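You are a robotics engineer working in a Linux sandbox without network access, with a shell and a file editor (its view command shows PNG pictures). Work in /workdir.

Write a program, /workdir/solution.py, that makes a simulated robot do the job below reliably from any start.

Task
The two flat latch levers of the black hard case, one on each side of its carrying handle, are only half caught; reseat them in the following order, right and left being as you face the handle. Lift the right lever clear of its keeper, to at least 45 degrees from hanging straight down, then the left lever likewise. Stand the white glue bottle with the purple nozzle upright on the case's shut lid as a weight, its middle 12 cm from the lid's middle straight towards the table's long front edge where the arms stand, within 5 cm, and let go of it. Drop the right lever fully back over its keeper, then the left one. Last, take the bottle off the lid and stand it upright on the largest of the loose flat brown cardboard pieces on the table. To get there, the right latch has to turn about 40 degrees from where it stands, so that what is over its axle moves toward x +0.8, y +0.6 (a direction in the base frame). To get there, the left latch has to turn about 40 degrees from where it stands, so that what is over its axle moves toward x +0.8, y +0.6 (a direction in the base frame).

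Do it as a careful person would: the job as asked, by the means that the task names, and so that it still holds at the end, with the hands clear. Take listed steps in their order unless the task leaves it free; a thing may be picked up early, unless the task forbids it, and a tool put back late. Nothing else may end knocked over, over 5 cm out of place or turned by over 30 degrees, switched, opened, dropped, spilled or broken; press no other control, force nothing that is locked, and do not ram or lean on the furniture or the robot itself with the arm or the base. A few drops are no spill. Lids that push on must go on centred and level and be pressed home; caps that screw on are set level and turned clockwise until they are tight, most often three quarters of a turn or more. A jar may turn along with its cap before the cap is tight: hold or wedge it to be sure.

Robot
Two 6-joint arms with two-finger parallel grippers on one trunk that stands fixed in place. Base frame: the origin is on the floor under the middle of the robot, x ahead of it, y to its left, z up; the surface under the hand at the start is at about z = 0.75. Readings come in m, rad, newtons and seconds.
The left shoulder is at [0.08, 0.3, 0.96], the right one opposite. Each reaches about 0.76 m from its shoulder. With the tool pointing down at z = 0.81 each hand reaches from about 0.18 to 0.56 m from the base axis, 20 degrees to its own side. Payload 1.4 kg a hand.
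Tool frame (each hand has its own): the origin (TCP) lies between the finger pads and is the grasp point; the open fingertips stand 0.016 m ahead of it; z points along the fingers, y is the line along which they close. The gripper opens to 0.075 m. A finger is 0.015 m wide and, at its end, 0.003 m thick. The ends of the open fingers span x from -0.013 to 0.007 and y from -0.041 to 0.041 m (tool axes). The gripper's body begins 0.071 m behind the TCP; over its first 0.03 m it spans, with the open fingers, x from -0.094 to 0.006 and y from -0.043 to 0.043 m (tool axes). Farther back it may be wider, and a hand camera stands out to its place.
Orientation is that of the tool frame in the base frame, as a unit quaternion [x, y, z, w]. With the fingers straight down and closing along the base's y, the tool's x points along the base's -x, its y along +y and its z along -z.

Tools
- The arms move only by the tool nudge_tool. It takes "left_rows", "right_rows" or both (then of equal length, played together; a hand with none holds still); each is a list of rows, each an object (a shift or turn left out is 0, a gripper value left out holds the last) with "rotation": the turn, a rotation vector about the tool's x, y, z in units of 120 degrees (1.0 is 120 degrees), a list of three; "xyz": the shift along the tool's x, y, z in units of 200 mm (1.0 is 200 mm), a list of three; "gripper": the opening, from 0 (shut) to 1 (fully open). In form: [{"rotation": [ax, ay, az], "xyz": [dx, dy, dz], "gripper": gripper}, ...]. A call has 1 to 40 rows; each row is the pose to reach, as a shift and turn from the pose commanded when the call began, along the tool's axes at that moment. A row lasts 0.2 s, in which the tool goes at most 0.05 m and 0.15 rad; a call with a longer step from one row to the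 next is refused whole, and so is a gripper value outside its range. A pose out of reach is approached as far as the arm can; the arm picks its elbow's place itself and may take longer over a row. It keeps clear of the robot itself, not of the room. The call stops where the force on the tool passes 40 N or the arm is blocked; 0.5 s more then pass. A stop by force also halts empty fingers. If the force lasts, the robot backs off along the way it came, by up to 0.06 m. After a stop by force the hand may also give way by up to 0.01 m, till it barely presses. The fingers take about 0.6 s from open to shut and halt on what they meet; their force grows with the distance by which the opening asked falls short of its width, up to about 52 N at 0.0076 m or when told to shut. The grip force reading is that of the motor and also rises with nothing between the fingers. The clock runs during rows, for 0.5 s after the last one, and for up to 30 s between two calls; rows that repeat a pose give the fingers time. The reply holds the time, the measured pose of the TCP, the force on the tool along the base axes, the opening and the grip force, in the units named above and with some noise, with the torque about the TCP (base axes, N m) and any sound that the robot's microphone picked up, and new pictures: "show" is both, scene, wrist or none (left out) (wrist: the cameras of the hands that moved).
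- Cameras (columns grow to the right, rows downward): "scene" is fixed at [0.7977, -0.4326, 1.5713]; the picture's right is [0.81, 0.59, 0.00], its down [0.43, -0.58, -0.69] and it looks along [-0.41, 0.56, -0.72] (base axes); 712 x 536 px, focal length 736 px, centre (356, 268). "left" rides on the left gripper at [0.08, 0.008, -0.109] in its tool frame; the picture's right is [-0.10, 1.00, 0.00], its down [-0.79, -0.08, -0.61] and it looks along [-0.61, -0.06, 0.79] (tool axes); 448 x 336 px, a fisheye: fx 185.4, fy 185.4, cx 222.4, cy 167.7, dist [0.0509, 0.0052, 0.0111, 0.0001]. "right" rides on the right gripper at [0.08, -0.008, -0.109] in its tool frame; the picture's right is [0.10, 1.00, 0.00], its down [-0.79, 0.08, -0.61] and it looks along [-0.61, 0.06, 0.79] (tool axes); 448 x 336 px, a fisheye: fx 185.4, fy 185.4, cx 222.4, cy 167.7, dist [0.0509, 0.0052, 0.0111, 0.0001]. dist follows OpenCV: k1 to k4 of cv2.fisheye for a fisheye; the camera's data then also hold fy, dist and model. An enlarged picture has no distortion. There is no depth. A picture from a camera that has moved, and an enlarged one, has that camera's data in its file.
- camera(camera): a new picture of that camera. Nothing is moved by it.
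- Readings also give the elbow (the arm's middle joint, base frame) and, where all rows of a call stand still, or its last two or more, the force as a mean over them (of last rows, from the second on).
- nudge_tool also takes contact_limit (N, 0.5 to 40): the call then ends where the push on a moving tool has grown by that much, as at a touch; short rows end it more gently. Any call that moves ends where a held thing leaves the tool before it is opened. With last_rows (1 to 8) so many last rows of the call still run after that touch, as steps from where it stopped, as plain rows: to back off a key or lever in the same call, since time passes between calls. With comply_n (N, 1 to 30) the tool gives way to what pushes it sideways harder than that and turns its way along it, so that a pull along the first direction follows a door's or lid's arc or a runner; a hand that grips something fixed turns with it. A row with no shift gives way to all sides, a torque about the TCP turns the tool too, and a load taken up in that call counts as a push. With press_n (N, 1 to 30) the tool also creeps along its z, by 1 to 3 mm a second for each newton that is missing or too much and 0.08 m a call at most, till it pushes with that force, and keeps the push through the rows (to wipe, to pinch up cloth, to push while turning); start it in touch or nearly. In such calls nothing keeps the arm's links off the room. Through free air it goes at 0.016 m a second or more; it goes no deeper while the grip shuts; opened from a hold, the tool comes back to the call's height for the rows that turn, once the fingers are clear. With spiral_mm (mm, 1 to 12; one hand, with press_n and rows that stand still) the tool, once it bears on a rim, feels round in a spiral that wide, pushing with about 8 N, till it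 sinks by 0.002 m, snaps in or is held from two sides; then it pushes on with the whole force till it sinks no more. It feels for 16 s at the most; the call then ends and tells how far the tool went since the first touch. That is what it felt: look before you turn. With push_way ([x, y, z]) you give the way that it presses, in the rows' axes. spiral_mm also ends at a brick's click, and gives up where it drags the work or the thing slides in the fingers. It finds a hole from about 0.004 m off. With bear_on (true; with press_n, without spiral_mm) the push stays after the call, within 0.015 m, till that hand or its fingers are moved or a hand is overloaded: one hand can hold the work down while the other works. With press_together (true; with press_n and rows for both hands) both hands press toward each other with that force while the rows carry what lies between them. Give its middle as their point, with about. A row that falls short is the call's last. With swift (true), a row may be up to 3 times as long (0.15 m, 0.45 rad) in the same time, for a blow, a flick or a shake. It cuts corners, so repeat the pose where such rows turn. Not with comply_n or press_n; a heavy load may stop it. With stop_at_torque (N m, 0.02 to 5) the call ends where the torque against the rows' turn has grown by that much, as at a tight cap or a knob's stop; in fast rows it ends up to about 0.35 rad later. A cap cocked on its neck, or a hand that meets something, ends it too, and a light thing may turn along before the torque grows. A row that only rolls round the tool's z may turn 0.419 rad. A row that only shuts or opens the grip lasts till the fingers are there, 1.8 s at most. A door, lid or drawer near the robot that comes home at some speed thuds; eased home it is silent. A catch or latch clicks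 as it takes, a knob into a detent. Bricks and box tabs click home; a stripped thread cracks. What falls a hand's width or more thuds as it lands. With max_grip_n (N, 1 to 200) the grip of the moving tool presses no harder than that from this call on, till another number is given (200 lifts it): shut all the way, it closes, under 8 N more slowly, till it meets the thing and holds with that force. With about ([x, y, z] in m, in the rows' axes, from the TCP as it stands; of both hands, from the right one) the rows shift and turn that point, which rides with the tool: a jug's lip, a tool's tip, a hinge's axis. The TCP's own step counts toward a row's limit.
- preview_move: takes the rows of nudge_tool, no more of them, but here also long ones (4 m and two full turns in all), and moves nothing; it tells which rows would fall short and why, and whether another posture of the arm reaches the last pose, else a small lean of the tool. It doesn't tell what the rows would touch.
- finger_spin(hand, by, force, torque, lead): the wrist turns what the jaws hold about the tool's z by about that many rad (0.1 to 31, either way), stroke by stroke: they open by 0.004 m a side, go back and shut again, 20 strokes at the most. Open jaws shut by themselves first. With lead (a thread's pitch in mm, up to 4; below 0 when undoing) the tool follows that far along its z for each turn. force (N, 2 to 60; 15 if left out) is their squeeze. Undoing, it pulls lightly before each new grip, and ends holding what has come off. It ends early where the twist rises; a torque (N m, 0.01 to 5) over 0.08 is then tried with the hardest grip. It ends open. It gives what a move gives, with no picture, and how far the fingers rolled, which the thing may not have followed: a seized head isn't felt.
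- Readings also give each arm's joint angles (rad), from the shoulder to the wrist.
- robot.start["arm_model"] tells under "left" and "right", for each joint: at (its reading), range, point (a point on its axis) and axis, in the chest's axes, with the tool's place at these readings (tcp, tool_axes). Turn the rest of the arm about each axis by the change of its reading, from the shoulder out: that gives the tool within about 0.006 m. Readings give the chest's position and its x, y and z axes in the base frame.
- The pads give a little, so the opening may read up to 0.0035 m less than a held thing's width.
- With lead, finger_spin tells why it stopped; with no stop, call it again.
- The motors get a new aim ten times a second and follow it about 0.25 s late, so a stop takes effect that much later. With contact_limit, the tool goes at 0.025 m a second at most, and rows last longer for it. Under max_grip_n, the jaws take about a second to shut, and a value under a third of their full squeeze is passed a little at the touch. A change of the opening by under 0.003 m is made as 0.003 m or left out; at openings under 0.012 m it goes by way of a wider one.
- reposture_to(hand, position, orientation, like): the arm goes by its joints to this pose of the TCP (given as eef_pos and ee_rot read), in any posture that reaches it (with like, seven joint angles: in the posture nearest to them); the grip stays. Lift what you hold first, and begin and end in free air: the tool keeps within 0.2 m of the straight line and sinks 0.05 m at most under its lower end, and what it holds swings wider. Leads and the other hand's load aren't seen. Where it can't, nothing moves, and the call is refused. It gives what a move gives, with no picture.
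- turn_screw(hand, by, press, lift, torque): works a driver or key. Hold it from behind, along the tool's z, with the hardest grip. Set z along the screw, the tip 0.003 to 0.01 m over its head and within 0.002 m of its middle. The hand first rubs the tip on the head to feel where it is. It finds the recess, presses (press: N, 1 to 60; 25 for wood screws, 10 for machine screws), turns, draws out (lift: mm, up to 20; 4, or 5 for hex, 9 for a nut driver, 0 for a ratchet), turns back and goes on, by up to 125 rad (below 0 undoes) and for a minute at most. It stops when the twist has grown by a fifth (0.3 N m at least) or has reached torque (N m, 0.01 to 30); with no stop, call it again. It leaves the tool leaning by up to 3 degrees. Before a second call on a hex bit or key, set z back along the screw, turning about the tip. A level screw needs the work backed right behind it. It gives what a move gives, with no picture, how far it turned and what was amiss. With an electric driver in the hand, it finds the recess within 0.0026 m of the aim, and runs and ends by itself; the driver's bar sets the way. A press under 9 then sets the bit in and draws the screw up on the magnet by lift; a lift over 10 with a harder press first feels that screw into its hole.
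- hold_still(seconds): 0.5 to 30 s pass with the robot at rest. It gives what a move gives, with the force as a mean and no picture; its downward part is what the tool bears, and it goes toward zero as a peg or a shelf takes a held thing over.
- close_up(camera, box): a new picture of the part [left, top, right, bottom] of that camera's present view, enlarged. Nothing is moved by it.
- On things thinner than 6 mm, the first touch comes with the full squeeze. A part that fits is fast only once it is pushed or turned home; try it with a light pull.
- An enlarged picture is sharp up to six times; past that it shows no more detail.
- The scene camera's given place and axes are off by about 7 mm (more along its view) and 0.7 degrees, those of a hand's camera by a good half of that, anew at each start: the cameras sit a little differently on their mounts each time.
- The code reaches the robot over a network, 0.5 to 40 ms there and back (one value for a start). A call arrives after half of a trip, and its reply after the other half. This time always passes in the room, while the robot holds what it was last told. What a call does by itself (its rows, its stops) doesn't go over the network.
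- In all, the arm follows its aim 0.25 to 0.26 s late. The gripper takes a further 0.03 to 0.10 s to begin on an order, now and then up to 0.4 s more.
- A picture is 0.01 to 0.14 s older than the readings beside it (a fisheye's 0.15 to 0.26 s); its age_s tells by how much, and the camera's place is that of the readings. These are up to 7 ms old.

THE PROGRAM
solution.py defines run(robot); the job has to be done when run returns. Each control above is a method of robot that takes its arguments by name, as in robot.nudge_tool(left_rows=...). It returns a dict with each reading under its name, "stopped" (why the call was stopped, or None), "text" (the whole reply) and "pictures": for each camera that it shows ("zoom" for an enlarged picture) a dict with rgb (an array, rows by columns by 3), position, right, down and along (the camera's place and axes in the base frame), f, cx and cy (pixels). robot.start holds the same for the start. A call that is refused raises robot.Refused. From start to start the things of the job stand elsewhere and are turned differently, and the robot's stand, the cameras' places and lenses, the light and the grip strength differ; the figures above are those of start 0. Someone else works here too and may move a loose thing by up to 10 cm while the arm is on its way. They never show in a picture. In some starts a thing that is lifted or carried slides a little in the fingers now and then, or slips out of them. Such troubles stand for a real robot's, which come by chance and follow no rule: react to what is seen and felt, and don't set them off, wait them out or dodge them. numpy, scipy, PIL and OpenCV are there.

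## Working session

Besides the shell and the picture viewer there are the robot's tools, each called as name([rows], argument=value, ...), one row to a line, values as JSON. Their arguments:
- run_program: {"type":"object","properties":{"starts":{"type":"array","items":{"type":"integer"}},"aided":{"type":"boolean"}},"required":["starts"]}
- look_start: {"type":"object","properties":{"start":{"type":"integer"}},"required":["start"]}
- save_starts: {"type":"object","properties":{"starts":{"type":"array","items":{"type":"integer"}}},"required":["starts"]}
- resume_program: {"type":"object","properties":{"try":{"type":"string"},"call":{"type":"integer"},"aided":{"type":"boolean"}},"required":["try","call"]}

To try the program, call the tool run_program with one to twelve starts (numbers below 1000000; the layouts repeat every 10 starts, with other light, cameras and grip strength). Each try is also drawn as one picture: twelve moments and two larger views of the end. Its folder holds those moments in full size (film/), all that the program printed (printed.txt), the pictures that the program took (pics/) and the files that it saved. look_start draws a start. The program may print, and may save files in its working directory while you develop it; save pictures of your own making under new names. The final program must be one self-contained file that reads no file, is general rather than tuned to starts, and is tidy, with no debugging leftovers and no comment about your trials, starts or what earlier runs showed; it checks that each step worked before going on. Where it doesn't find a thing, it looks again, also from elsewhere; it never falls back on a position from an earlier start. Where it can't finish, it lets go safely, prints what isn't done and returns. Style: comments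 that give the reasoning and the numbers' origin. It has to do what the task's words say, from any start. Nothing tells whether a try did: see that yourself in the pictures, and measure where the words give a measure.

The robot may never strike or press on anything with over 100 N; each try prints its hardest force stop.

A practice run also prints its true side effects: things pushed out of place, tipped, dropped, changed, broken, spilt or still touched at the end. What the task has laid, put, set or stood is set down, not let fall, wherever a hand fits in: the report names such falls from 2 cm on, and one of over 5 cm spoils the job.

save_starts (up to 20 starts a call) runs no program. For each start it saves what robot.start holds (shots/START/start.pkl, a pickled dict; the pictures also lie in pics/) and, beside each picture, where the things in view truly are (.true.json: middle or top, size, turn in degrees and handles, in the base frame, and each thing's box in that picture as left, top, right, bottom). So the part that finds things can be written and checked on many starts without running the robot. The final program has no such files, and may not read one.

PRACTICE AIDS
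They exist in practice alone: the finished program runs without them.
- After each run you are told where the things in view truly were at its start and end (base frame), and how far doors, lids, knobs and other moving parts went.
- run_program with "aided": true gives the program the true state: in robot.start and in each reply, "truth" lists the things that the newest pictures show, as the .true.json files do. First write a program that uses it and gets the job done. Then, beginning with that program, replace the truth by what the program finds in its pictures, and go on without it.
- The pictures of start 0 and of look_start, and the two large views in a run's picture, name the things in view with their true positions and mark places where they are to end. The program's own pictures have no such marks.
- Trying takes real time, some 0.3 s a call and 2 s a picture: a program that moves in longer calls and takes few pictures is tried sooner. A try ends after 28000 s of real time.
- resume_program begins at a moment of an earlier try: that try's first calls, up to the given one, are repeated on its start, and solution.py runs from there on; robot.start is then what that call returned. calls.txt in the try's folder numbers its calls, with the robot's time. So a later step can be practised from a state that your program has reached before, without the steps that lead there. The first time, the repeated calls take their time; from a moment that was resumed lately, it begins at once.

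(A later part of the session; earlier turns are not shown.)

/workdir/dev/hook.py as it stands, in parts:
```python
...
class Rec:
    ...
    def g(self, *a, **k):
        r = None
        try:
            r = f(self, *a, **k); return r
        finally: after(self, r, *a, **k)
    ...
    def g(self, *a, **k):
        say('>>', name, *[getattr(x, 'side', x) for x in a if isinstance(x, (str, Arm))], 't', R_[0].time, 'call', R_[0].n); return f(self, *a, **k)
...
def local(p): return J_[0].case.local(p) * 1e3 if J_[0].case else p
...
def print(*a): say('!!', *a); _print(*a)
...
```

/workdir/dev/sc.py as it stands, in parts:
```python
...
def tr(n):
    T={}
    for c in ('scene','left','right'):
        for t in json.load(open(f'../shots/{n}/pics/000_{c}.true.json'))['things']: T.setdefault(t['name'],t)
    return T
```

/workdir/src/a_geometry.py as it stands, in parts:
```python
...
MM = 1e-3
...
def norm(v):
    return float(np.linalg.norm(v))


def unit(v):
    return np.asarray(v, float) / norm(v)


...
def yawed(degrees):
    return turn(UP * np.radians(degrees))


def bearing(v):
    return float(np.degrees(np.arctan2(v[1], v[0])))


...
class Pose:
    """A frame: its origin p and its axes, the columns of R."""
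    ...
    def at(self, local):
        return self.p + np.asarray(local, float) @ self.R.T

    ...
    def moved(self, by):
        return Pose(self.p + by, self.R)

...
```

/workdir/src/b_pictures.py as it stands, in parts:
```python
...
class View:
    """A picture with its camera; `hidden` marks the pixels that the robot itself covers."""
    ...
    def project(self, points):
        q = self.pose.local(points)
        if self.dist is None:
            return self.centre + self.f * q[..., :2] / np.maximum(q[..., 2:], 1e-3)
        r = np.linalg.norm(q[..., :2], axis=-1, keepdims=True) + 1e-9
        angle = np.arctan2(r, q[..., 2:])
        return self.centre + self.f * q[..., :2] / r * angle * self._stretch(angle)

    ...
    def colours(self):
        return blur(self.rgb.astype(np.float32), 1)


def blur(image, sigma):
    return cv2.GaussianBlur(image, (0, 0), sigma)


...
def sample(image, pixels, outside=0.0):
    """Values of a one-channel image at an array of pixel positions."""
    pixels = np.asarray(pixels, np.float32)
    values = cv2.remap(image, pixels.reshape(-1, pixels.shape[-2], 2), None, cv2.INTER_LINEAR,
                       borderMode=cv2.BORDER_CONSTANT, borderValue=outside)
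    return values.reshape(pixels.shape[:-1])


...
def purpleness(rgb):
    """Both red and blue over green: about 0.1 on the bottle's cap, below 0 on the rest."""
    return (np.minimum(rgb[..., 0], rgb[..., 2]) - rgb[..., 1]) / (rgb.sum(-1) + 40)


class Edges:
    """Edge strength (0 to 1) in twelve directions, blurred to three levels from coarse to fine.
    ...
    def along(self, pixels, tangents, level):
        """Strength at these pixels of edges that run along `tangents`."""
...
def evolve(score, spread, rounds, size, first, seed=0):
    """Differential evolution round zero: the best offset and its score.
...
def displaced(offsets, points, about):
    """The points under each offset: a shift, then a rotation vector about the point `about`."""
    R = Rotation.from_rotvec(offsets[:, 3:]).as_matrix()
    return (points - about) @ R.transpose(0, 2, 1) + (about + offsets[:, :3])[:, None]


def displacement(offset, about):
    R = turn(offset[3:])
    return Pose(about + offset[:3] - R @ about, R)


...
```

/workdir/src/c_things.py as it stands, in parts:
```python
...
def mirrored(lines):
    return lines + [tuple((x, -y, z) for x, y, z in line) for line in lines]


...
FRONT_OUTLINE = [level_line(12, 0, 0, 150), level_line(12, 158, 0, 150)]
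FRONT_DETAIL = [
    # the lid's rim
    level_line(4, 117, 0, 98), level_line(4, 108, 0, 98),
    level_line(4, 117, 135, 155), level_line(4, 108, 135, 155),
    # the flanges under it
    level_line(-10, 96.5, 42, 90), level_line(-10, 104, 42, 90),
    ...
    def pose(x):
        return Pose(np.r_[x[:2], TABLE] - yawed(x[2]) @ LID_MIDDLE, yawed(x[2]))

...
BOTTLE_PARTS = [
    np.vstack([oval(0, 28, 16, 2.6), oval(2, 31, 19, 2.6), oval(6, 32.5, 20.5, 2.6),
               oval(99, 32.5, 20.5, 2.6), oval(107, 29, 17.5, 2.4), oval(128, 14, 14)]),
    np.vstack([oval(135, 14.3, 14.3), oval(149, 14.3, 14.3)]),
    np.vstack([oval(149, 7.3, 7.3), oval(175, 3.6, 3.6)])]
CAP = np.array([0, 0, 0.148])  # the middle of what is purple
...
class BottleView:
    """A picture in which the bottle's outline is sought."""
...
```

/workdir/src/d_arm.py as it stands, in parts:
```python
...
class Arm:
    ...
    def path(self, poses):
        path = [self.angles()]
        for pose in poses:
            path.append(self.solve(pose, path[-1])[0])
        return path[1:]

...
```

```bash
cd /workdir; cat src/c_things.py; cat dev/hook.py; cat dev/mk.sh; cat dev/sc.py
```

```text
# ---------------------------------------------------------------- the case
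# Its frame has the origin on the table midway under the levers' axles, x into the case, y to the
# left as one faces the handle and z up. All of its sizes were measured in calibrated pictures.

AXLE_HEIGHT = 0.130
LEVER_Y = {"right": -0.1163, "left": 0.1163}
LEVER_WIDTH = 0.0274
HALF_CAUGHT = 20  # angle at which a lever rests on its keeper
LID_MIDDLE = np.array([0.1716, 0, 0])
LID_TOP = TABLE + 0.163


def rounded_slab(z, front, back, half_width, radius):
    t = np.radians([0, 30, 60, 90])
    dx, dy = radius * (1 - np.cos(t)), radius * (1 - np.sin(t))
    return np.vstack([np.c_[x, side * (half_width - dy), np.full(4, z)]
                      for x in (front + dx, back - dx) for side in (1, -1)])


# The case's hull in millimetres: foot, rim, the lid's shoulder and its top.
CASE_HULL = MM * np.vstack([
    rounded_slab(0, 6, 337, 167, 22), rounded_slab(108, -5, 346, 182, 30),
    rounded_slab(150, 7, 336, 177, 22), rounded_slab(164, 15, 328, 169, 18)])
# Boxes to keep clear of, as lowest and highest corner: the case and the room that each lever sweeps.
CASE_BOXES = [((-0.012, -0.184, 0), (0.346, 0.184, 0.164))] + [
    ((-0.05, y - 0.014, 0.08), (0, y + 0.014, 0.14)) for y in LEVER_Y.values()]


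def level_line(x, z, y0, y1):
    return (x, y0, z), (x, y1, z)


def upright_line(x, y, z0, z1):
    return (x, y, z0), (x, y, z1)


def mirrored(lines):
    return lines + [tuple((x, -y, z) for x, y, z in line) for line in lines]


# Edges of the left half of the case's front, in millimetres.
FRONT_OUTLINE = [level_line(12, 0, 0, 150), level_line(12, 158, 0, 150)]
FRONT_DETAIL = [
    # the lid's rim
    level_line(4, 117, 0, 98), level_line(4, 108, 0, 98),
    level_line(4, 117, 135, 155), level_line(4, 108, 135, 155),
    # the flanges under it
    level_line(-10, 96.5, 42, 90), level_line(-10, 104, 42, 90),
    level_line(-7, 97, 142, 158), level_line(-7, 104, 142, 158),
    level_line(4, 97, 0, 28), level_line(4, 104, 0, 28),
    # the ribs on both sides of the lever
    upright_line(-7.3, 92, 62, 102), upright_line(-7.3, 95.3, 62, 102),
    upright_line(-7.3, 137.7, 62, 102), upright_line(-7.3, 141, 62, 96),
    upright_line(7.5, 91.5, 4, 42), upright_line(7.5, 97, 4, 42),
    upright_line(7.5, 136.5, 4, 42), upright_line(7.5, 142, 4, 42),
    # the hanging handle
    upright_line(-11, 70, 51, 80), upright_line(-11, 36, 46, 80),
    ((-11, 70, 49), (-12, 51, 16)), ((-12, 36, 43), (-12, 31, 33)), ((-12, 51, 16), (-12, 31, 15)),
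    level_line(-5, 33, 0, 28), level_line(-5, 14, 0, 28), level_line(-11, 62, 46, 60),
    upright_line(-11, 45, 63, 78), upright_line(-11, 61, 63, 78), upright_line(-12, 30, 16, 32)]


def on_lever(angle, along, out):
    """A point of a lever at y = 0, `along` it from the axle and `out` toward its outer face."""
    s, c = np.sin(np.radians(angle)), np.cos(np.radians(angle))
    return np.array([-along * s - out * c, 0, AXLE_HEIGHT - along * c + out * s])


def find_case(view, handle_side):
    """The case as the hull that covers most black and least else, or None.

    Its outline is nearly square, so it tells the heading only up to quarter turns; the one
    nearest to the heading `handle_side` is taken.
    """
    rgb = view.colours()
    warm, bright = warmth(rgb), rgb.max(2)
    if not (warm > 0.5).any():
        return None
    # Shadows on the table are dark too, but they stay orange.
    black = np.minimum(np.clip((0.42 - warm) / 0.12, -1, 1),
                       np.clip((0.6 - bright / np.median(bright[warm > 0.5])) / 0.12, -1, 1))
    # What seems nearer than 0.3 m at the lid's height is the robot's own dark stand.
    grid = np.dstack(np.meshgrid(np.arange(view.w), np.arange(view.h)))
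    black[view.on_level(grid, LID_TOP)[..., 0] < 0.3] = -0.5
    black[view.hidden] = 0
    shrinks = (8, 2)
    maps = [cv2.resize(black, (view.w // k, view.h // k), interpolation=cv2.INTER_AREA)
            for k in shrinks]

    def pose(x):
        return Pose(np.r_[x[:2], TABLE] - yawed(x[2]) @ LID_MIDDLE, yawed(x[2]))

    def fit(start, spread, rounds, first):
        def score(X, level):
            covers = (view.cover(pose(x).at(CASE_HULL), shrinks[level]) for x in start + X)
            return np.array([cv2.mean(maps[level], c)[0] * cv2.countNonZero(c) for c in covers])
        return start + evolve(score, spread, rounds, 40, first)[0]

    x = fit(np.array([0.75, 0, handle_side]), (0.15, 0.25, 35), (30,), 1000)
    x[2] = handle_side + (x[2] - handle_side + 45) % 90 - 45
    case = pose(fit(x, (0.015, 0.015, 2.5), (5, 20), 100))
    inside = view.cover(case.at(CASE_HULL)) > 0
    border = grown(inside, 12) & ~inside & ~view.hidden
    seen = inside & ~view.hidden
    if seen.sum() < 0.6 * inside.sum() or not seen.any() or not border.any():
        return None
    return case if (black[seen] > 0).mean() > 0.9 and (black[border] < 0).mean() > 0.6 else None


class CaseFront:
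    """A hand camera's picture of the case's front."""

    def __init__(self, view):
        self.view = view
        grey = np.log(view.rgb.astype(np.float32).mean(2) + 10)
        self.edges = Edges(grey, view.hidden, 0.012)
        self.shade = np.where(view.hidden, np.float32("nan"), blur(grey, 2))

    def fit(self, guess, y, reach, twist, seed=0):
        """The case's pose, sought within about `reach` and `twist` (rad) of the guess.

        Also gives the mean strength of the front's edges there: about 0.7 when the fit is
        right, under 0.45 when it is wrong.
        """
        view = self.view
        # The round corners (radius 20 mm) show an outline that depends on the camera's place.
        eye = guess.local(view.pose.p)[:2] / MM
        corners = []
        for side in (1, -1):
            dx, dy = unit(np.array([32, side * 158]) - eye)
            x, across = 32 - 20 * side * dy, side * 158 + 20 * side * dx
            corners += [upright_line(x, across, 12, 90), upright_line(x, across, 122, 148)]
        points, ways, _ = dotted(mirrored(FRONT_OUTLINE + FRONT_DETAIL) + corners, 0.007)
        tangents = view.project(guess.at(points + ways * MM)) - view.project(guess.at(points))
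        rim, _, line = dotted(mirrored(FRONT_OUTLINE) + corners, 0.014)
        outward = np.array([-UP, UP] * 2 + [[0, 1, 0]] * 2 + [[0, -1, 0]] * 2)[line]
        about = np.array([0, y, 0.09])
        spread = np.repeat([reach, twist], 3)

        def score(X, level):
            def pixels(p):
                return view.project(guess.at(displaced(X, p, about)))
            # Darker inside the outline than outside: this draws the coarse search to the case.
            gap = outward * (0.007, 0.004, 0.003)[level]
            step = (sample(self.shade, pixels(rim + gap), np.nan)
                    - sample(self.shade, pixels(rim - gap), np.nan))
            darker = np.nan_to_num(np.clip(step, -0.3, 0.6), nan=0.3).mean(1)
            return (self.edges.along(pixels(points), tangents, level).mean(1)
                    + (0.4, 0.25, 0.1)[level] * darker - 0.0015 * ((X / spread) ** 2).sum(1))

        best, _ = evolve(score, spread, (20, 25, 35), 120, 4000, seed)
        case = guess @ displacement(best, about)
        px = view.project(case.at(points))
        seen = sample((~view.hidden).astype(np.float32), px) > 0.5
        return case, self.edges.along(px, tangents, 2)[seen].mean() if seen.mean() > 0.3 else 0

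    def lever_angle(self, case, y):
        """The angle at which the outline of the lever's outer face fits best."""
        def rating(angle, middle):
            # The face is 7.4 mm out from the axle and reaches from -3.3 to 46.9 mm along.
            (a, b), (c, d) = [[(on_lever(angle, along, 0.0074) + [0, middle + half, 0]) / MM
                               for along in (-0.0033, 0.0469)]
                              for half in (LEVER_WIDTH / 2, -LEVER_WIDTH / 2)]
            points, ways, line = dotted([(a, b), (c, d), (b, d)], 0.002)
            px = self.view.project(case.at(points))
            tangents = self.view.project(case.at(points + ways * 0.002)) - px
            # Summed by length in the picture, so that a part of the outline doesn't pass for all.
            gain = (self.edges.along(px, tangents, 2) - 0.35) * np.linalg.norm(tangents, axis=1)
            return gain @ np.where(line == 2, 1.5, 1)

        return max(range(0, 71, 2),
                   key=lambda angle: max(rating(angle, y + dy * MM) for dy in (-1, 0, 1)))


# ---------------------------------------------------------------- the bottle
# Its frame has the origin in the middle of its foot, x along its wide side and z up the nozzle.

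def oval(z, a, b, squareness=2.0):
    t = np.arange(24) * np.pi / 12
    x, y = (np.sign(c) * np.abs(c) ** (2 / squareness) for c in (np.cos(t), np.sin(t)))
    return np.c_[a * x, b * y, np.full(24, z)] * MM


# Body, cap and nozzle as convex parts, in millimetres, fitted to its outline in close-ups.
BOTTLE_PARTS = [
    np.vstack([oval(0, 28, 16, 2.6), oval(2, 31, 19, 2.6), oval(6, 32.5, 20.5, 2.6),
               oval(99, 32.5, 20.5, 2.6), oval(107, 29, 17.5, 2.4), oval(128, 14, 14)]),
    np.vstack([oval(135, 14.3, 14.3), oval(149, 14.3, 14.3)]),
    np.vstack([oval(149, 7.3, 7.3), oval(175, 3.6, 3.6)])]
CAP = np.array([0, 0, 0.148])  # the middle of what is purple
BOTTLE_THICKNESS = 0.042
BOTTLE_WEIGHT = 2.8  # N, from the force that the hand bears with it
# Balls (x, y, z, radius) that fill the bottle, for keeping clear.
BOTTLE_BALLS = np.array([(x, 0, z, 0.022) for x in (-0.012, 0.012) for z in (0.02, 0.045, 0.07, 0.095)]
                        + [(0, 0, 0.12, 0.02), (0, 0, 0.142, 0.016), (0, 0, 0.168, 0.008)])


def upright(bottle):
    return bottle.R[2, 2] > np.cos(np.radians(15))


def purple_spots(view):
    """Pixels of the purple patches whose size suits the cap (about 7 cm2), likeliest first."""
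    mask = (purpleness(view.colours()) > 0.04).astype(np.uint8)
    _, _, stats, middles = cv2.connectedComponentsWithStats(mask)
    spots = []
    for count, px in zip(stats[1:, cv2.CC_STAT_AREA], middles[1:]):
        area = count / view.pixels_per_metre(view.on_level(px, TABLE + CAP[2])) ** 2
        if 1.2e-4 < area < 3e-3:
            spots.append((abs(np.log(area / 7e-4)), px))
    return [px for _, px in sorted(spots, key=lambda spot: spot[0])[:4]]


class BottleView:
    """A picture in which the bottle's outline is sought."""

    def __init__(self, view):
        self.view = view
        log = np.log(view.rgb.astype(np.float32) + 12)
        # In shade the white body is as bright as the table, and only its hue differs.
        channels = np.dstack([log.mean(2), 0.7 * (log[..., 0] - log[..., 2])])
        self.edges = Edges(channels, view.hidden, 0.03)
        purple = np.clip(purpleness(view.colours()) / 0.05, 0, 1)
        self.purple = [blur(purple, sigma) for sigma in Edges.BLURS]

    def outline(self, bottle):
        """Points of the bottle on its outline, their tangents in the picture and which are purple."""
        shown = [self.view.project(bottle.at(part)).astype(np.float32) for part in BOTTLE_PARTS]
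        hulls = [cv2.convexHull(px, returnPoints=False)[:, 0] for px in shown]
        rows = []
        for k, (part, hull) in enumerate(zip(BOTTLE_PARTS, hulls)):
            loop = part[np.r_[hull, hull[0]]]
            run = np.r_[0, np.cumsum(np.linalg.norm(np.diff(loop, axis=0), axis=1))]
            marks = np.arange(0, run[-1], 0.003 if k else 0.006)
            points, further = (np.column_stack([np.interp(marks + ahead, run, c) for c in loop.T])
                               for ahead in (0, 0.001))
            px = self.view.project(bottle.at(points))
            tangents = self.view.project(bottle.at(further)) - px
            tangents /= np.linalg.norm(tangents, axis=1, keepdims=True) + 1e-9
            free = [all(cv2.pointPolygonTest(shown[j][hulls[j]], (float(x), float(y)), False) < 0
                        for j in (1, 2) if j != k) for x, y in px]
            rows.append(np.c_[points, tangents, np.full(len(marks), k)][free])
        rows = np.vstack(rows)
        return rows[:, :3], rows[:, 3:5], rows[:, 5] > 0

    def fit(self, guess, spread, thorough=True):
        """The score (about 0.9 or more when right) and pose of the bottle near a guess.

        `spread` tells how far to seek: three shifts and three turns (rad) in the base's axes.
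        """
        points, tangents, purple = self.outline(guess)
        if purple.all() or not purple.any():
            return 0, guess
        outward = np.c_[tangents[:, 1], -tangents[:, 0]][purple]
        # The foot's short curve tells the distance, so it weighs three times as much.
        weights = np.where(points[:, 2] < 0.007, 3.0, 1.0) * ~purple
        weights = 0.7 * weights / weights.sum() + 0.2 * purple / purple.sum()
        points, about, spread = guess.at(points), guess.at(CAP), np.array(spread)

        def score(X, level):
            px = self.view.project(displaced(X, points, about))
            gap = outward * (1.2 * Edges.BLURS[level] + 1)
            contrast = (sample(self.purple[level], px[:, purple] - gap)
                        - sample(self.purple[level], px[:, purple] + gap))
            return (self.edges.along(px, tangents, level) @ weights + 0.4 * contrast.mean(1)
                    - 0.002 * ((X / spread) ** 2).sum(1))

        search = ((15, 15, 20), 80, 2000) if thorough else ((4, 4, 6), 20, 60)
        best, quality = evolve(score, spread, *search)
        return quality, displacement(best, about) @ guess

    def best_of(self, guesses):
        """The best fit among guesses that already have the cap in its place."""
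        spread = (0.003, 0.003, 0.003, 0.006, 0.006, 0.05)
        return max((self.fit(guess, spread, False) for guess in guesses), key=lambda fit: fit[0])


def standing_under(cap):
    return [Pose(cap - CAP, yawed(yaw)) for yaw in range(0, 180, 15)]


def lying_behind(cap):
    flat = np.array([[0, 0, 1], [1, 0, 0], [0, 1, 0]], float)
    return [Pose(cap - yawed(yaw) @ flat @ CAP, yawed(yaw) @ flat) for yaw in range(0, 360, 10)]


# ---------------------------------------------------------------- the cardboard

# Half the sides of the largest piece. The other loose pieces are under half as long, so they
# cannot fill this outline.
SHEET = np.array([0.153, 0.111]) / 2
SHEET_TOP = TABLE + 0.003


def find_sheet(view):
    """The sheet as a rectangle of pale brown with the table's deeper orange all round, or None."""
    rgb = view.colours()
    warm, red = warmth(rgb), rgb[..., 0]
    if not (warm > 0.5).any():
        return None
    # Glare on the table is as pale as cardboard, but overexposed.
    lit = (red > 0.35 * np.median(red[warm > 0.5])) & (red < 250)
    brown = np.minimum(np.clip((warm - 0.12) / 0.06, 0, 1), np.clip((0.52 - warm) / 0.08, 0, 1))
    brown = np.where(view.hidden, np.nan, brown * lit).astype(np.float32)
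    warm = np.where(view.hidden | (warm < 0.12), np.nan, warm).astype(np.float32)
    t = np.linspace(-0.85, 0.85, 7)
    inner = np.array([(x, y) for x in t for y in t[::2]]) * SHEET
    rim = np.array([(x, s) for s in (-1, 1) for x in t] + [(s, y) for s in (-1, 1) for y in t]) * SHEET
    outward = np.repeat([(0, -1), (0, 1), (-1, 0), (1, 0)], len(t), 0)
    middle = np.array([0.42, 0, SHEET_TOP])  # of the part of the table that the arms reach

    def values(image, X, points):
        c, s = np.cos(X[:, 2:]), np.sin(X[:, 2:])
        x, y = points.T
        places = np.stack([X[:, :1] + c * x - s * y, X[:, 1:2] + s * x + c * y, 0 * c * x], -1)
        return sample(image, view.project(middle + places), np.nan)

    def score(X, level):
        gap = outward * (0.016, 0.005)[level]
        step = np.clip((values(warm, X, rim + gap) - values(warm, X, rim - gap)) / 0.15, -1, 1)
        return (0.6 * np.nan_to_num(step, nan=0.2).mean(1)
                + 0.4 * np.nan_to_num(values(brown, X, inner), nan=0.4).mean(1))

    # A sheet in full view scores 1, one that is half hidden 0.65, bare table under 0.4.
    x, quality = evolve(score, (0.14, 0.28, 1.5), (25, 25), 120, 12000)
    return Pose(middle + [x[0], x[1], 0], turn(UP * x[2])) if quality > 0.6 else None




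# ---- dev hook
import pickle, sys, traceback
np.set_printoptions(precision=1, suppress=True, linewidth=220)
LOG = []; OUT = []
def say(*a): OUT.append(' '.join(str(x) for x in a))
class Rec:
    def __init__(s, r): s.r = r; s.start = r.start; s.Refused = r.Refused; s.T = {}; s.last = None; s.time = 0; s.n = 0
    def __getattr__(s, k):
        def f(**kw):
            o = getattr(s.r, k)(**kw); s.n += 1; s.time = o.get('time', s.time)
            if o.get('truth'):
                s.T.update({x['name']: x for x in o['truth']}); T = s.T; b = T.get('glue bottle', {})
                m = ([T[n]['now'] for n in ('right latch', 'left latch', 'case lid') if n in T], b.get('centre'), b.get('yaw'), b.get('tilt'), T.get('cardboard sheet', {}).get('centre'), T.get('case lid', {}).get('centre'))
                if m != s.last: say('      TRUTH', *m); s.last = m
            return o
        return f
def wrap(cls, name, after):
    f = getattr(cls, name)
    def g(self, *a, **k):
        r = None
        try:
            r = f(self, *a, **k); return r
        finally: after(self, r, *a, **k)
    setattr(cls, name, g)
def enter(cls, name):
    f = getattr(cls, name)
    def g(self, *a, **k):
        say('>>', name, *[getattr(x, 'side', x) for x in a if isinstance(x, (str, Arm))], 't', R_[0].time, 'call', R_[0].n); return f(self, *a, **k)
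    setattr(cls, name, g)
R_ = [None]
def local(p): return J_[0].case.local(p) * 1e3 if J_[0].case else p
J_ = [None]
def _play(s, r, aims, **k):
    st = s.state; g = lambda n: st[s.side + '_' + n]
    extra = [l for l in st['text'].split('\n') if l and not l.startswith(('left_', 'right_', 'time', 'chest')) and 'allow a turn' not in l]
    say(' ', s.side[0], '#%d' % R_[0].n, 't', st['time'], 'p', np.round(s.pose().p * 1e3), 'nose', local(s.pose().at(NOSE)), 'lag', (s.reading().p - s.aim.p) * 1e3, 'F', g('ft_force'), 'w', g('width'), g('gripper_force'), st['stopped'] or '', extra or '')
wrap(Arm, 'play', _play)
def keep(v, side, **k):
    LOG.append(dict(side=side, time=R_[0].time, rgb=v.rgb, p=v.pose.p, R=v.pose.R, f=v.f, centre=v.centre, dist=v.dist, hidden=np.packbits(v.hidden), truth=dict(R_[0].T), **k))
wrap(Arm, 'look', lambda s, v, *a, **k: v and keep(v, s.side, tool=(s.pose().p, s.pose().R), width=s.width()))
wrap(Job, 'scene_view', lambda s, v, *a, **k: v and keep(v, 'scene'))
wrap(Arm, 'correct', lambda s, r, *a: say('   bias', s.side, s.shift * 1e3, np.degrees(turn_vector(s.twist))))
wrap(Arm, 'find_mount', lambda s, r: say('   mount', s.side, r, s.mount * 1e3))
def _ffit(s, r, guess, y, *a):
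    say('   [%d] front %.2f' % (len(LOG) - 1, r[1]), (r[0].at([0, y, .09]) - guess.at([0, y, .09])) * 1e3); LOG[-1].setdefault('fronts', []).append(((guess.p, guess.R), (r[0].p, r[0].R), r[1], y))
wrap(CaseFront, 'fit', _ffit)
wrap(CaseFront, 'lever_angle', lambda s, r, *a: say('   lever', r))
def _bfit(s, r, guess, spread, thorough=True):
    if thorough: say('   [%d] bottle %.2f' % (len(LOG) - 1, r[0]), (r[1].p - guess.p) * 1e3, 'lean', np.degrees(r[1].R[:2, 2])); LOG[-1].setdefault('bottles', []).append(((guess.p, guess.R), (r[1].p, r[1].R), r[0]))
wrap(BottleView, 'fit', _bfit)
wrap(BottleView, 'best_of', lambda s, r, g: say('   [%d] best_of %.2f' % (len(LOG) - 1, r[0]), r[1].p * 1e3, 'up %.1f' % r[1].R[2, 2]))
fmt = lambda P: P and '%s %d' % (np.round(P.p * 1e3), bearing(P.R[:, 0]))
wrap(Job, 'survey', lambda s, r: say('   survey case', fmt(s.case), 'bottle', fmt(s.bottle), 'sheet', fmt(s.sheet)))
wrap(Job, 'raise_pinched', lambda s, r, *a: say('   felt', r and round(r, 1)))
for n in ('meet_case', 'lift_lever', 'shut_lever', 'take_bottle', 'put_bottle', 'set_down', 'clear_way', 'stand_bottle', 'withdraw'): enter(Job, n)
_print = print
def print(*a): say('!!', *a); _print(*a)
def run(robot):
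    R_[0] = Rec(robot); J_[0] = Job(R_[0])
    try: MAIN(J_[0])
    finally:
        open('trace.txt', 'w').write('\n'.join(OUT) + '\n'); pickle.dump(LOG, open('log.pkl', 'wb'))
MAIN = Job.do
#!/bin/sh
cd /workdir; cat src/[a-e]_*.py "$@" > solution.py; python3 -m pyflakes solution.py 2>/dev/null; python3 -c "exec(open('/workdir/solution.py').read())"
import pickle,sys,json; from show import *
def st(n): return pickle.load(open(f'../shots/{n}/start.pkl','rb'))
if __name__=='__main__':
    ims=[label(st(n)['pictures']['scene']['rgb'].copy(),str(n)) for n in eval(sys.argv[1])]
    mosaic(ims,3)
def tr(n):
    T={}
    for c in ('scene','left','right'):
        for t in json.load(open(f'../shots/{n}/pics/000_{c}.true.json'))['things']: T.setdefault(t['name'],t)
    return T
```

```bash
cd /workdir/dev; cat show.py; ls; cat t13.py | head -40
```

```text
import pickle,sys; from vis import *
from PIL import Image
def load(run):
    L=pickle.load(open(f'../runs/{run}/log.pkl','rb'))
    for r in L:
        if 'view' in r: v=View.__new__(View); v.__dict__.update(r['view']); r['v']=v
    return L
def mosaic(ims,cols,name='a'):
    ims=list(ims); h=max(i.shape[0] for i in ims); w=max(i.shape[1] for i in ims)
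    ims=[np.pad(i,((0,h-i.shape[0]),(0,w-i.shape[1]),(0,0))) for i in ims]
    while len(ims)%cols: ims.append(ims[0]*0)
    Image.fromarray(np.vstack([np.hstack(ims[i:i+cols]) for i in range(0,len(ims),cols)])).save(f'../view/{name}.png')
def label(im,t):
    im=np.ascontiguousarray(im); cv2.putText(im,t,(3,14),0,.5,(255,0,0),1); return im
if __name__=='__main__':
    L=load(sys.argv[1]); idx=eval(sys.argv[2]); crop=len(sys.argv)>3; ims=[]
    for i in idx:
        r=L[i]; v=r['v']; im=(255*(v.rgb/255.)**.55).astype(np.uint8)
        if 'fit' in r and not crop: im=draw(v,mirrored(FRONT),*r['fit'])
        if r['side']!='scene': im=im[::-1,::-1]
        if crop: im=cv2.resize(im[130:330,130:330],None,fx=1.75,fy=1.75,interpolation=cv2.INTER_CUBIC)
        ims.append(label(im,'%d %s t%.1f'%(i,r['side'],r['time'])))
    mosaic(ims,4 if crop else 3)
V.pkl
b1.py
ba.pkl
ba.py
build.sh
ctl.py
e1.py
e2.py
e3.py
e4.py
e5.py
e6.py
e7.py
f1.py
hook.py
kin.py
mk.sh
mot.py
r2.py
reach.py
rect.py
sc.py
show.py
t1.py
t10.py
t11.py
t12.py
t13.py
t2.py
t3.py
t4.py
t5.py
t6.py
t7.py
t8.py
t9.py
vis.py
vis2.py
import sys,pickle,json,time,glob; sys.path.insert(0,'/workdir/dev')
src=''.join(open(f).read() for f in sorted(glob.glob('/workdir/src/[abcd]_*.py'))); exec(src)
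from sc import st,tr,mosaic,label
np.set_printoptions(precision=1,suppress=True,linewidth=200)
ims=[];E=[]
for n in range(60):
  s=st(n)
  for side in ('left','right'):
    tool=Pose(s[side+'_eef_pos'],Rotation.from_quat(s[side+'_ee_rot']).as_matrix()); v=View(s['pictures'][side]); x,y=(int(c) for c in v.project(tool.at(FINGERTIP)))
    u=v.part([x-70,y-55,x+70,y+85],3.2); o=fingertip_offset(u,tool,s[side+'_width'])
    if o is not None: E.append(o*1e3); u.pose=u.pose.moved(tool.R@o)
    im=(255*(u.rgb/255.)**.6).astype(np.uint8)
    for k in (1,-1): cv2.circle(im,tuple(int(round(c)) for c in u.project(tool.at(FINGERTIP+[0,k*(.0375+.0022),0]))),2,(0,255,0) if o is not None else (255,0,0),-1)
    if o is None or norm(o)>.0095: print(n,side,None if o is None else o*1e3); ims.append(label(im[100:280],'%d %s'%(n,side)))
E=np.array(E); print(E.mean(0),E.std(0)); mosaic(ims[:20],4)
```

View /workdir/runs/014_start3/film.png

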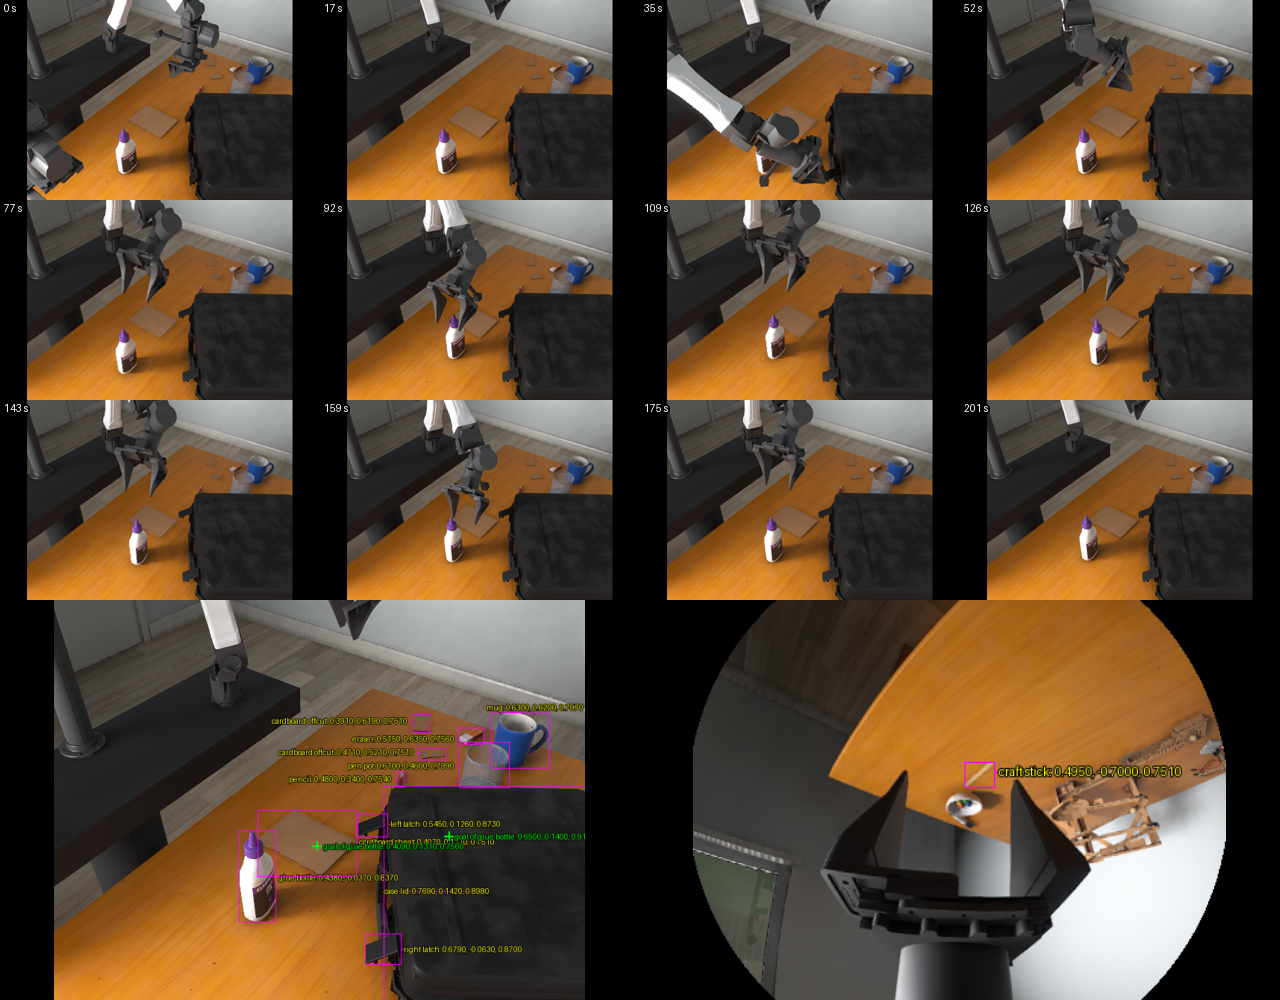

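```bash
cd /workdir/dev; cat > lg.py <<'EOF'
import sys,pickle,json,time,glob; sys.path.insert(0,'/workdir/dev')
src=''.join(open(f).read() for f in sorted(glob.glob('/workdir/src/[abcde]_*.py'))); exec(src)
from PIL import Image
np.set_printoptions(precision=1,suppress=True,linewidth=200)
def mosaic(ims,cols,name='a'):
    ims=list(ims); h=max(i.shape[0] for i in ims); w=max(i.shape[1] for i in ims)
    ims=[np.pad(i,((0,h-i.shape[0]),(0,w-i.shape[1]),(0,0))) for i in ims]
    while len(ims)%cols: ims.append(ims[0]*0)
    Image.fromarray(np.vstack([np.hstack(ims[i:i+cols]) for i in range(0,len(ims),cols)])).save(f'/workdir/view/{name}.png')
def label(im,t):
    im=np.ascontiguousarray(im); cv2.putText(im,t,(3,14),0,.5,(255,0,0),1); return im
def load(run):
    L=pickle.load(open(f'/workdir/runs/{run}/log.pkl','rb'))
    for r in L:
        v=View.__new__(View); v.rgb=r['rgb']; v.h,v.w=v.rgb.shape[:2]; v.pose=Pose(r['p'],r['R']); v.f=r['f']; v.centre=r['centre']; v.dist=r['dist']
        v.hidden=np.unpackbits(r['hidden'])[:v.h*v.w].reshape(v.h,v.w)>0; r['v']=v
    return L
def gam(v,g=.7): return np.ascontiguousarray((255*(v.rgb/255.)**g).astype(np.uint8))
def draw_bottle(im,v,P,col):
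    for part in BOTTLE_PARTS:
        cv2.polylines(im,[cv2.convexHull((v.project(P.at(part))*16).astype(np.int32))],True,col,1,cv2.LINE_AA,4)
def draw_front(im,v,P,col):
    for a,b in np.array(mirrored(FRONT_OUTLINE+FRONT_DETAIL))*MM:
        px=v.project(P.at(np.linspace(a,b,6))); cv2.polylines(im,[(px*16).astype(np.int32)],False,col,1,cv2.LINE_AA,4)
if __name__=='__main__':
    L=load(sys.argv[1]); ims=[]
    for i in eval(sys.argv[2]):
        r=L[i]; v=r['v']; im=gam(v)
        if r.get('bottles'):
            draw_bottle(im,v,Pose(*r['bottles'][0][0]),(0,80,255)); b=max(r['bottles'],key=lambda b:b[2]); draw_bottle(im,v,Pose(*b[1]),(0,255,0))
        if r.get('fronts'):
            b=max(r['fronts'],key=lambda b:b[2]); draw_front(im,v,Pose(*b[1]),(0,255,0))
        if r['side']!='scene': im=im[::-1,::-1]
        ims.append(label(im,'%d %s t%.1f'%(i,r['side'],r['time'])))
    mosaic(ims,int(sys.argv[3]) if len(sys.argv)>3 else 3)
EOF
python3 lg.py 014_start3 "[17,18,24,31,38,39]"
```

```text
(no output)
```

View /workdir/view/a.png

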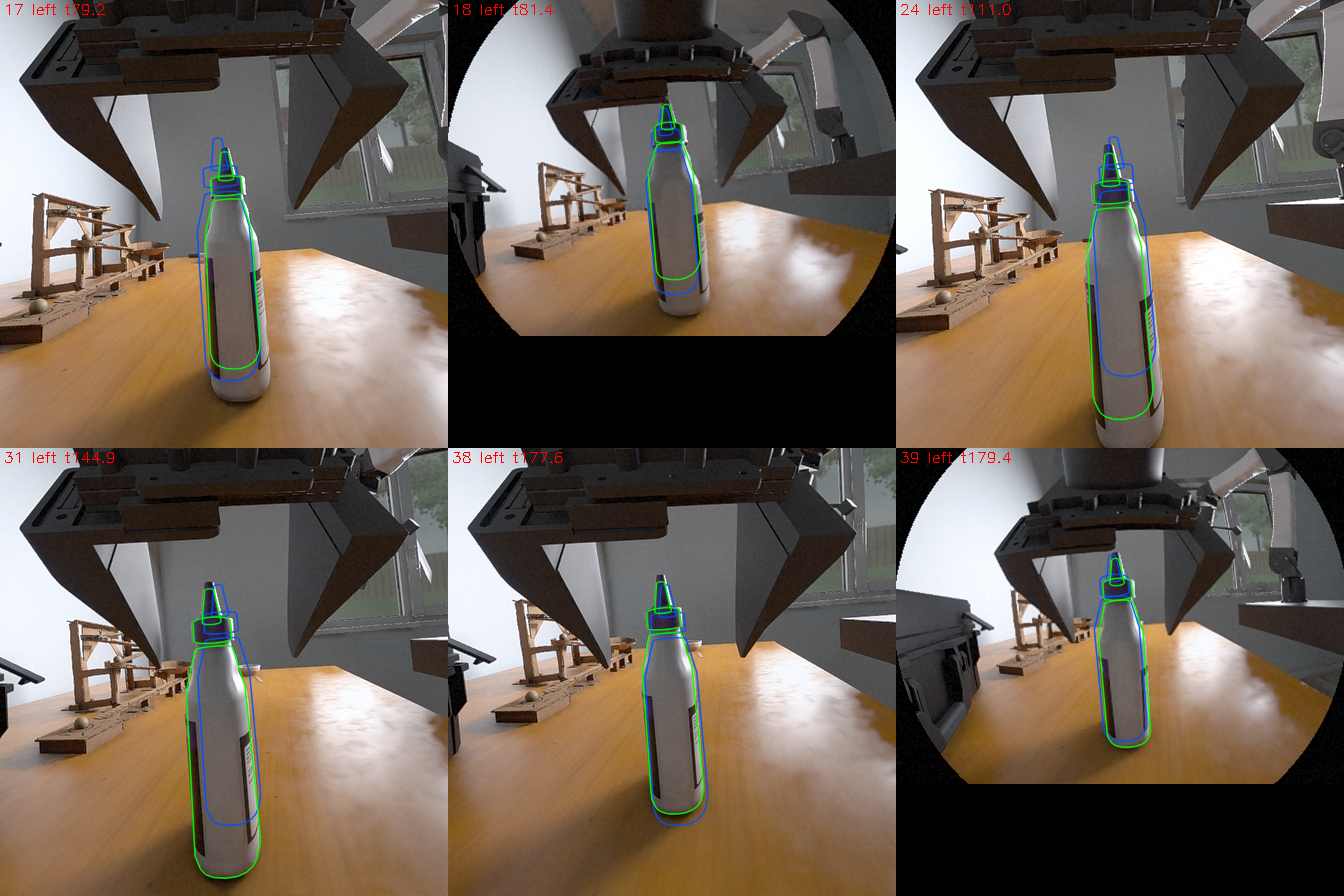

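```bash
cd /workdir; python3 - <<'EOF'
import re
p='src/c_things.py'; s=open(p).read()
a=s.index('class BottleView:'); b=s.index('def standing_under')
new='''class BottleView:
    """A picture in which the bottle's outline is sought."""

    def __init__(self, view):
        self.view = view
        log = np.log(view.rgb.astype(np.float32) + 12)
        # In shade the white body is as bright as the table, and only its hue differs.
        channels = np.dstack([log.mean(2), 0.7 * (log[..., 0] - log[..., 2])])
        self.edges = Edges(channels, view.hidden, 0.03)
        purple = np.clip(purpleness(view.colours()) / 0.05, 0, 1)
        self.purple = [blur(purple, sigma) for sigma in Edges.BLURS]
        # Blue against red is some 0.3 higher on the body than on table, sheet, lid or label.
        self.white = [blur(log[..., 2] - log[..., 0] / 2, sigma) / 0.3 for sigma in Edges.BLURS]

    def outline(self, bottle):
        """Points of the bottle on its outline, their tangents in the picture, and which are purple."""
        shown = [self.view.project(bottle.at(part)).astype(np.float32) for part in BOTTLE_PARTS]
        hulls = [cv2.convexHull(px, returnPoints=False)[:, 0] for px in shown]
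        rows = []
        for k, (part, hull) in enumerate(zip(BOTTLE_PARTS, hulls)):
            loop = part[np.r_[hull, hull[0]]]
            run = np.r_[0, np.cumsum(np.linalg.norm(np.diff(loop, axis=0), axis=1))]
            marks = np.arange(0, run[-1], 0.003 if k else 0.006)
            points, further = (np.column_stack([np.interp(marks + ahead, run, c) for c in loop.T])
                               for ahead in (0, 0.001))
            px = self.view.project(bottle.at(points))
            tangents = self.view.project(bottle.at(further)) - px
            tangents /= np.linalg.norm(tangents, axis=1, keepdims=True) + 1e-9
            free = [all(cv2.pointPolygonTest(shown[j][hulls[j]], (float(x), float(y)), False) < 0
                        for j in (1, 2) if j != k) for x, y in px]
            rows.append(np.c_[points, tangents, np.full(len(marks), k)][free])
        rows = np.vstack(rows)
        return rows[:, :3], rows[:, 3:5], rows[:, 5] > 0

    def fit(self, guess, shift, lean, tip, thorough=True):
        """The score (about 1 when right) and pose of the bottle near a guess.

        It is sought within about `shift`, leaning sideways by about `lean` and toward or away
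        from the camera by about `tip` (rad).
        """
        points, tangents, purple = self.outline(guess)
        foot = points[:, 2] < 0.007
        if not (purple.any() and foot.any()):
            return 0, guess
        outward = np.c_[tangents[:, 1], -tangents[:, 0]]
        # The foot's short curve tells the distance, so it weighs three times as much.
        weights = np.where(foot, 3.0, 1.0) * ~purple
        weights = 0.6 * weights / weights.sum() + 0.2 * purple / purple.sum()
        points, about = guess.at(points), guess.at(CAP)
        facing = yawed(bearing(about - self.view.pose.p))
        # Offsets are counted in spreads; these rows turn them into a shift and a rotation vector.
        scale = np.zeros((6, 6))
        scale[:3, :3], scale[3:, 3:] = shift * np.eye(3), (facing * [lean, tip, 0.06]).T

        def score(X, level):
            px = self.view.project(displaced(X @ scale, points, about))
            gap = outward * (1.2 * Edges.BLURS[level] + 1)

            def contrast(images, part):
                inside, outside = (sample(images[level], px[:, part] + side * gap[part], np.nan)
                                   for side in (-1, 1))
                return np.nan_to_num(np.clip(inside - outside, -1, 1)).mean(1)

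            # The label's edges are as strong as the foot's, but there the white lies outside.
            return (self.edges.along(px, tangents, level) @ weights - 0.002 * (X * X).sum(1)
                    + 0.35 * contrast(self.purple, purple) + 0.15 * contrast(self.white, foot))

        search = ((15, 15, 20), 80, 2000) if thorough else ((4, 4, 6), 20, 60)
        best, quality = evolve(score, np.ones(6), *search)
        return quality, displacement(best @ scale, about) @ guess

    def best_of(self, guesses, lean=0.006):
        """The best fit among guesses that already have the cap in its place in the picture."""
        return max((self.fit(guess, 0.003, lean, 0, False) for guess in guesses),
                   key=lambda fit: fit[0])

    def standing_near(self, guess, reach):
        """The fit from a hand's camera, which looks at the bottle almost level.

        From there the cap's bearing is found at once, the distance has to be tried step by step,
        and a lean toward the camera does not show.
        """
        _, first = self.fit(guess, reach, 0.05, 0)
        ray = unit(first.at(CAP) - self.view.pose.p)
        _, best = self.best_of([first.moved(ray * d) for d in np.arange(-8, 9) * 0.005], 0.03)
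        return self.fit(best, 0.003, 0.015, 0)


'''
s=s[:a]+new+s[b:]
open(p,'w').write(s)
EOF
cd dev; cat > t14.py <<'EOF'
from lg import *
ims=[]
for run in sys.argv[1:]:
  L=load(run)
  for i,r in enumerate(L):
    if r.get('bottles') and r['side']!='scene':
        v=r['v']; g=Pose(*r['bottles'][0][0]); t=time.time(); q,P=BottleView(v).standing_near(g,.015)
        tool=Pose(*r['tool'])
        print(run,i,'%.2f'%q,(P.p-g.p)*1e3,np.degrees(P.R[:2,2]),'grip in tool',tool.local(P.at([0,0,.075]))*1e3,'%.1fs'%(time.time()-t))
        im=gam(v); draw_bottle(im,v,P,(0,255,0)); ims.append(label(im[::-1,::-1][:,100:350],'%d %.2f'%(i,q)))
mosaic(ims[:10],5)
EOF
python3 t14.py 014_start3
```

```text
014_start3 17 0.77 [-6.2  4.8 -9.6] [-0. -0.] grip in tool [14.6 -4.4 90.2] 0.6s
014_start3 18 0.71 [-8.8 23.4 -5. ] [1.3 0.1] grip in tool [19.6 -2.5 33.4] 0.6s
014_start3 24 0.75 [ -2.6  34.6 -18. ] [1.1 0.1] grip in tool [33.6  4.7 70.4] 0.6s
014_start3 25 0.76 [-9.2 21.1 -4.9] [1.4 0.2] grip in tool [16.3 -2.  34.1] 0.6s
014_start3 31 0.88 [-0.2 28.6 -9.9] [0.1 0. ] grip in tool [23.7  7.4 71.1] 0.6s
014_start3 32 0.84 [-2.5  3.6 -1.3] [-0.5 -0.1] grip in tool [ 6.9 -2.1 47. ] 0.6s
014_start3 38 0.97 [ 3.1 -4.2  4.7] [0.6 0.2] grip in tool [-5.4  3.7 92.2] 0.6s
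014_start3 39 0.89 [-2.2  1.8 -5.3] [-0.4 -0.1] grip in tool [ 7.4 -1.2 51.3] 0.6s
```

View /workdir/view/a.png

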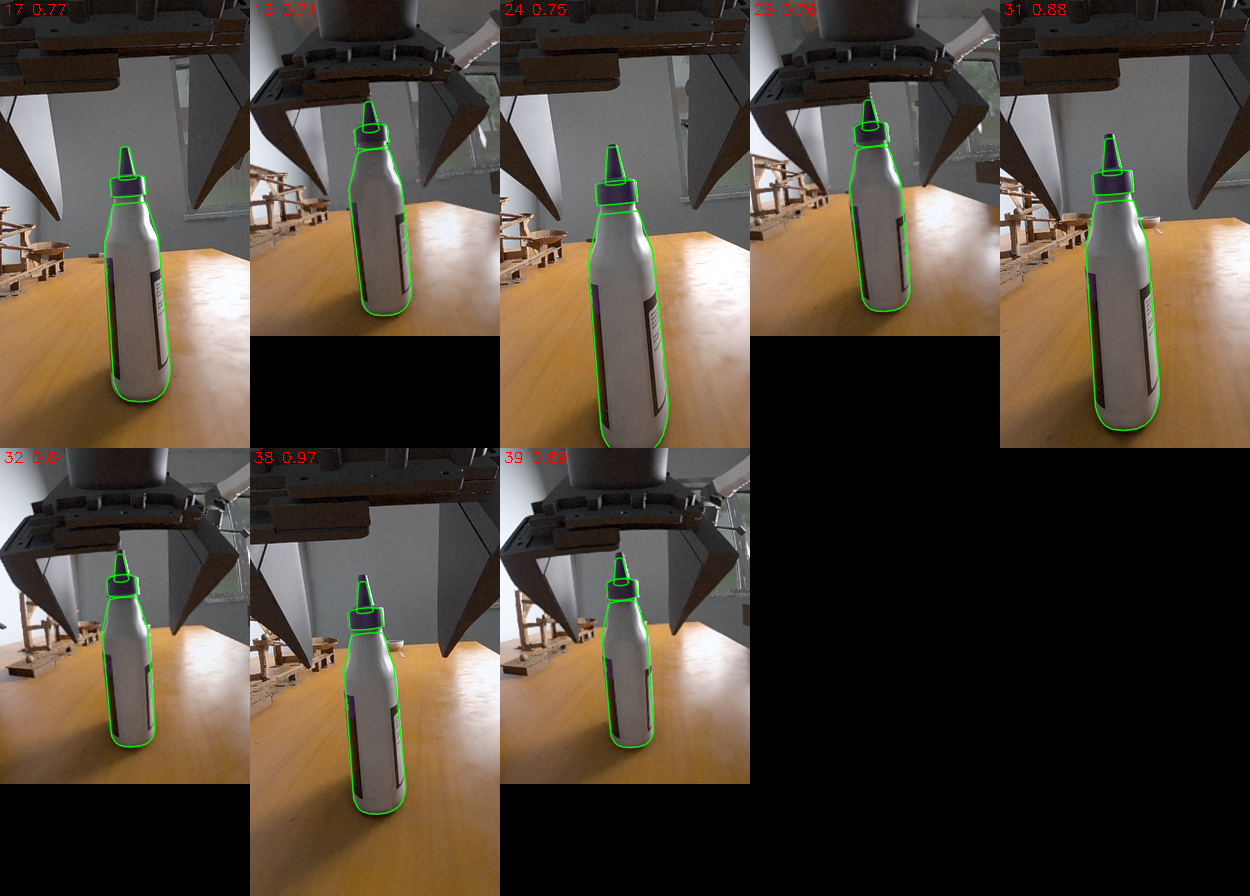

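```bash
cd /workdir/dev; python3 - <<'EOF'
from lg import *
from sc import tr
print(tr(3)['glue bottle'])
L=load('014_start3'); ims=[]
for i in (17,38):
    r=L[i]; v=r['v']; g=Pose(*r['bottles'][0][0]); q,P=BottleView(v).standing_near(g,.015)
    for z in (.145,.03):
        x,y=v.project(P.at([0,0,z])).astype(int); u=v.part([x-40,max(y-70,0),x+40,max(y-70,0)+140],4); im=gam(u,.6); draw_bottle(im,u,P,(0,255,0)); ims.append(im[::-1,::-1])
mosaic(ims,4)
EOF
```

```text
{'name': 'glue bottle', 'centre': [0.466, -0.081, 0.837], 'size': [0.066, 0.042, 0.175], 'yaw': 88.0, 'tilt': 0, 'foot_top_z': [0.75, 0.925], 'box': [238, 344, 295, 466]}
```

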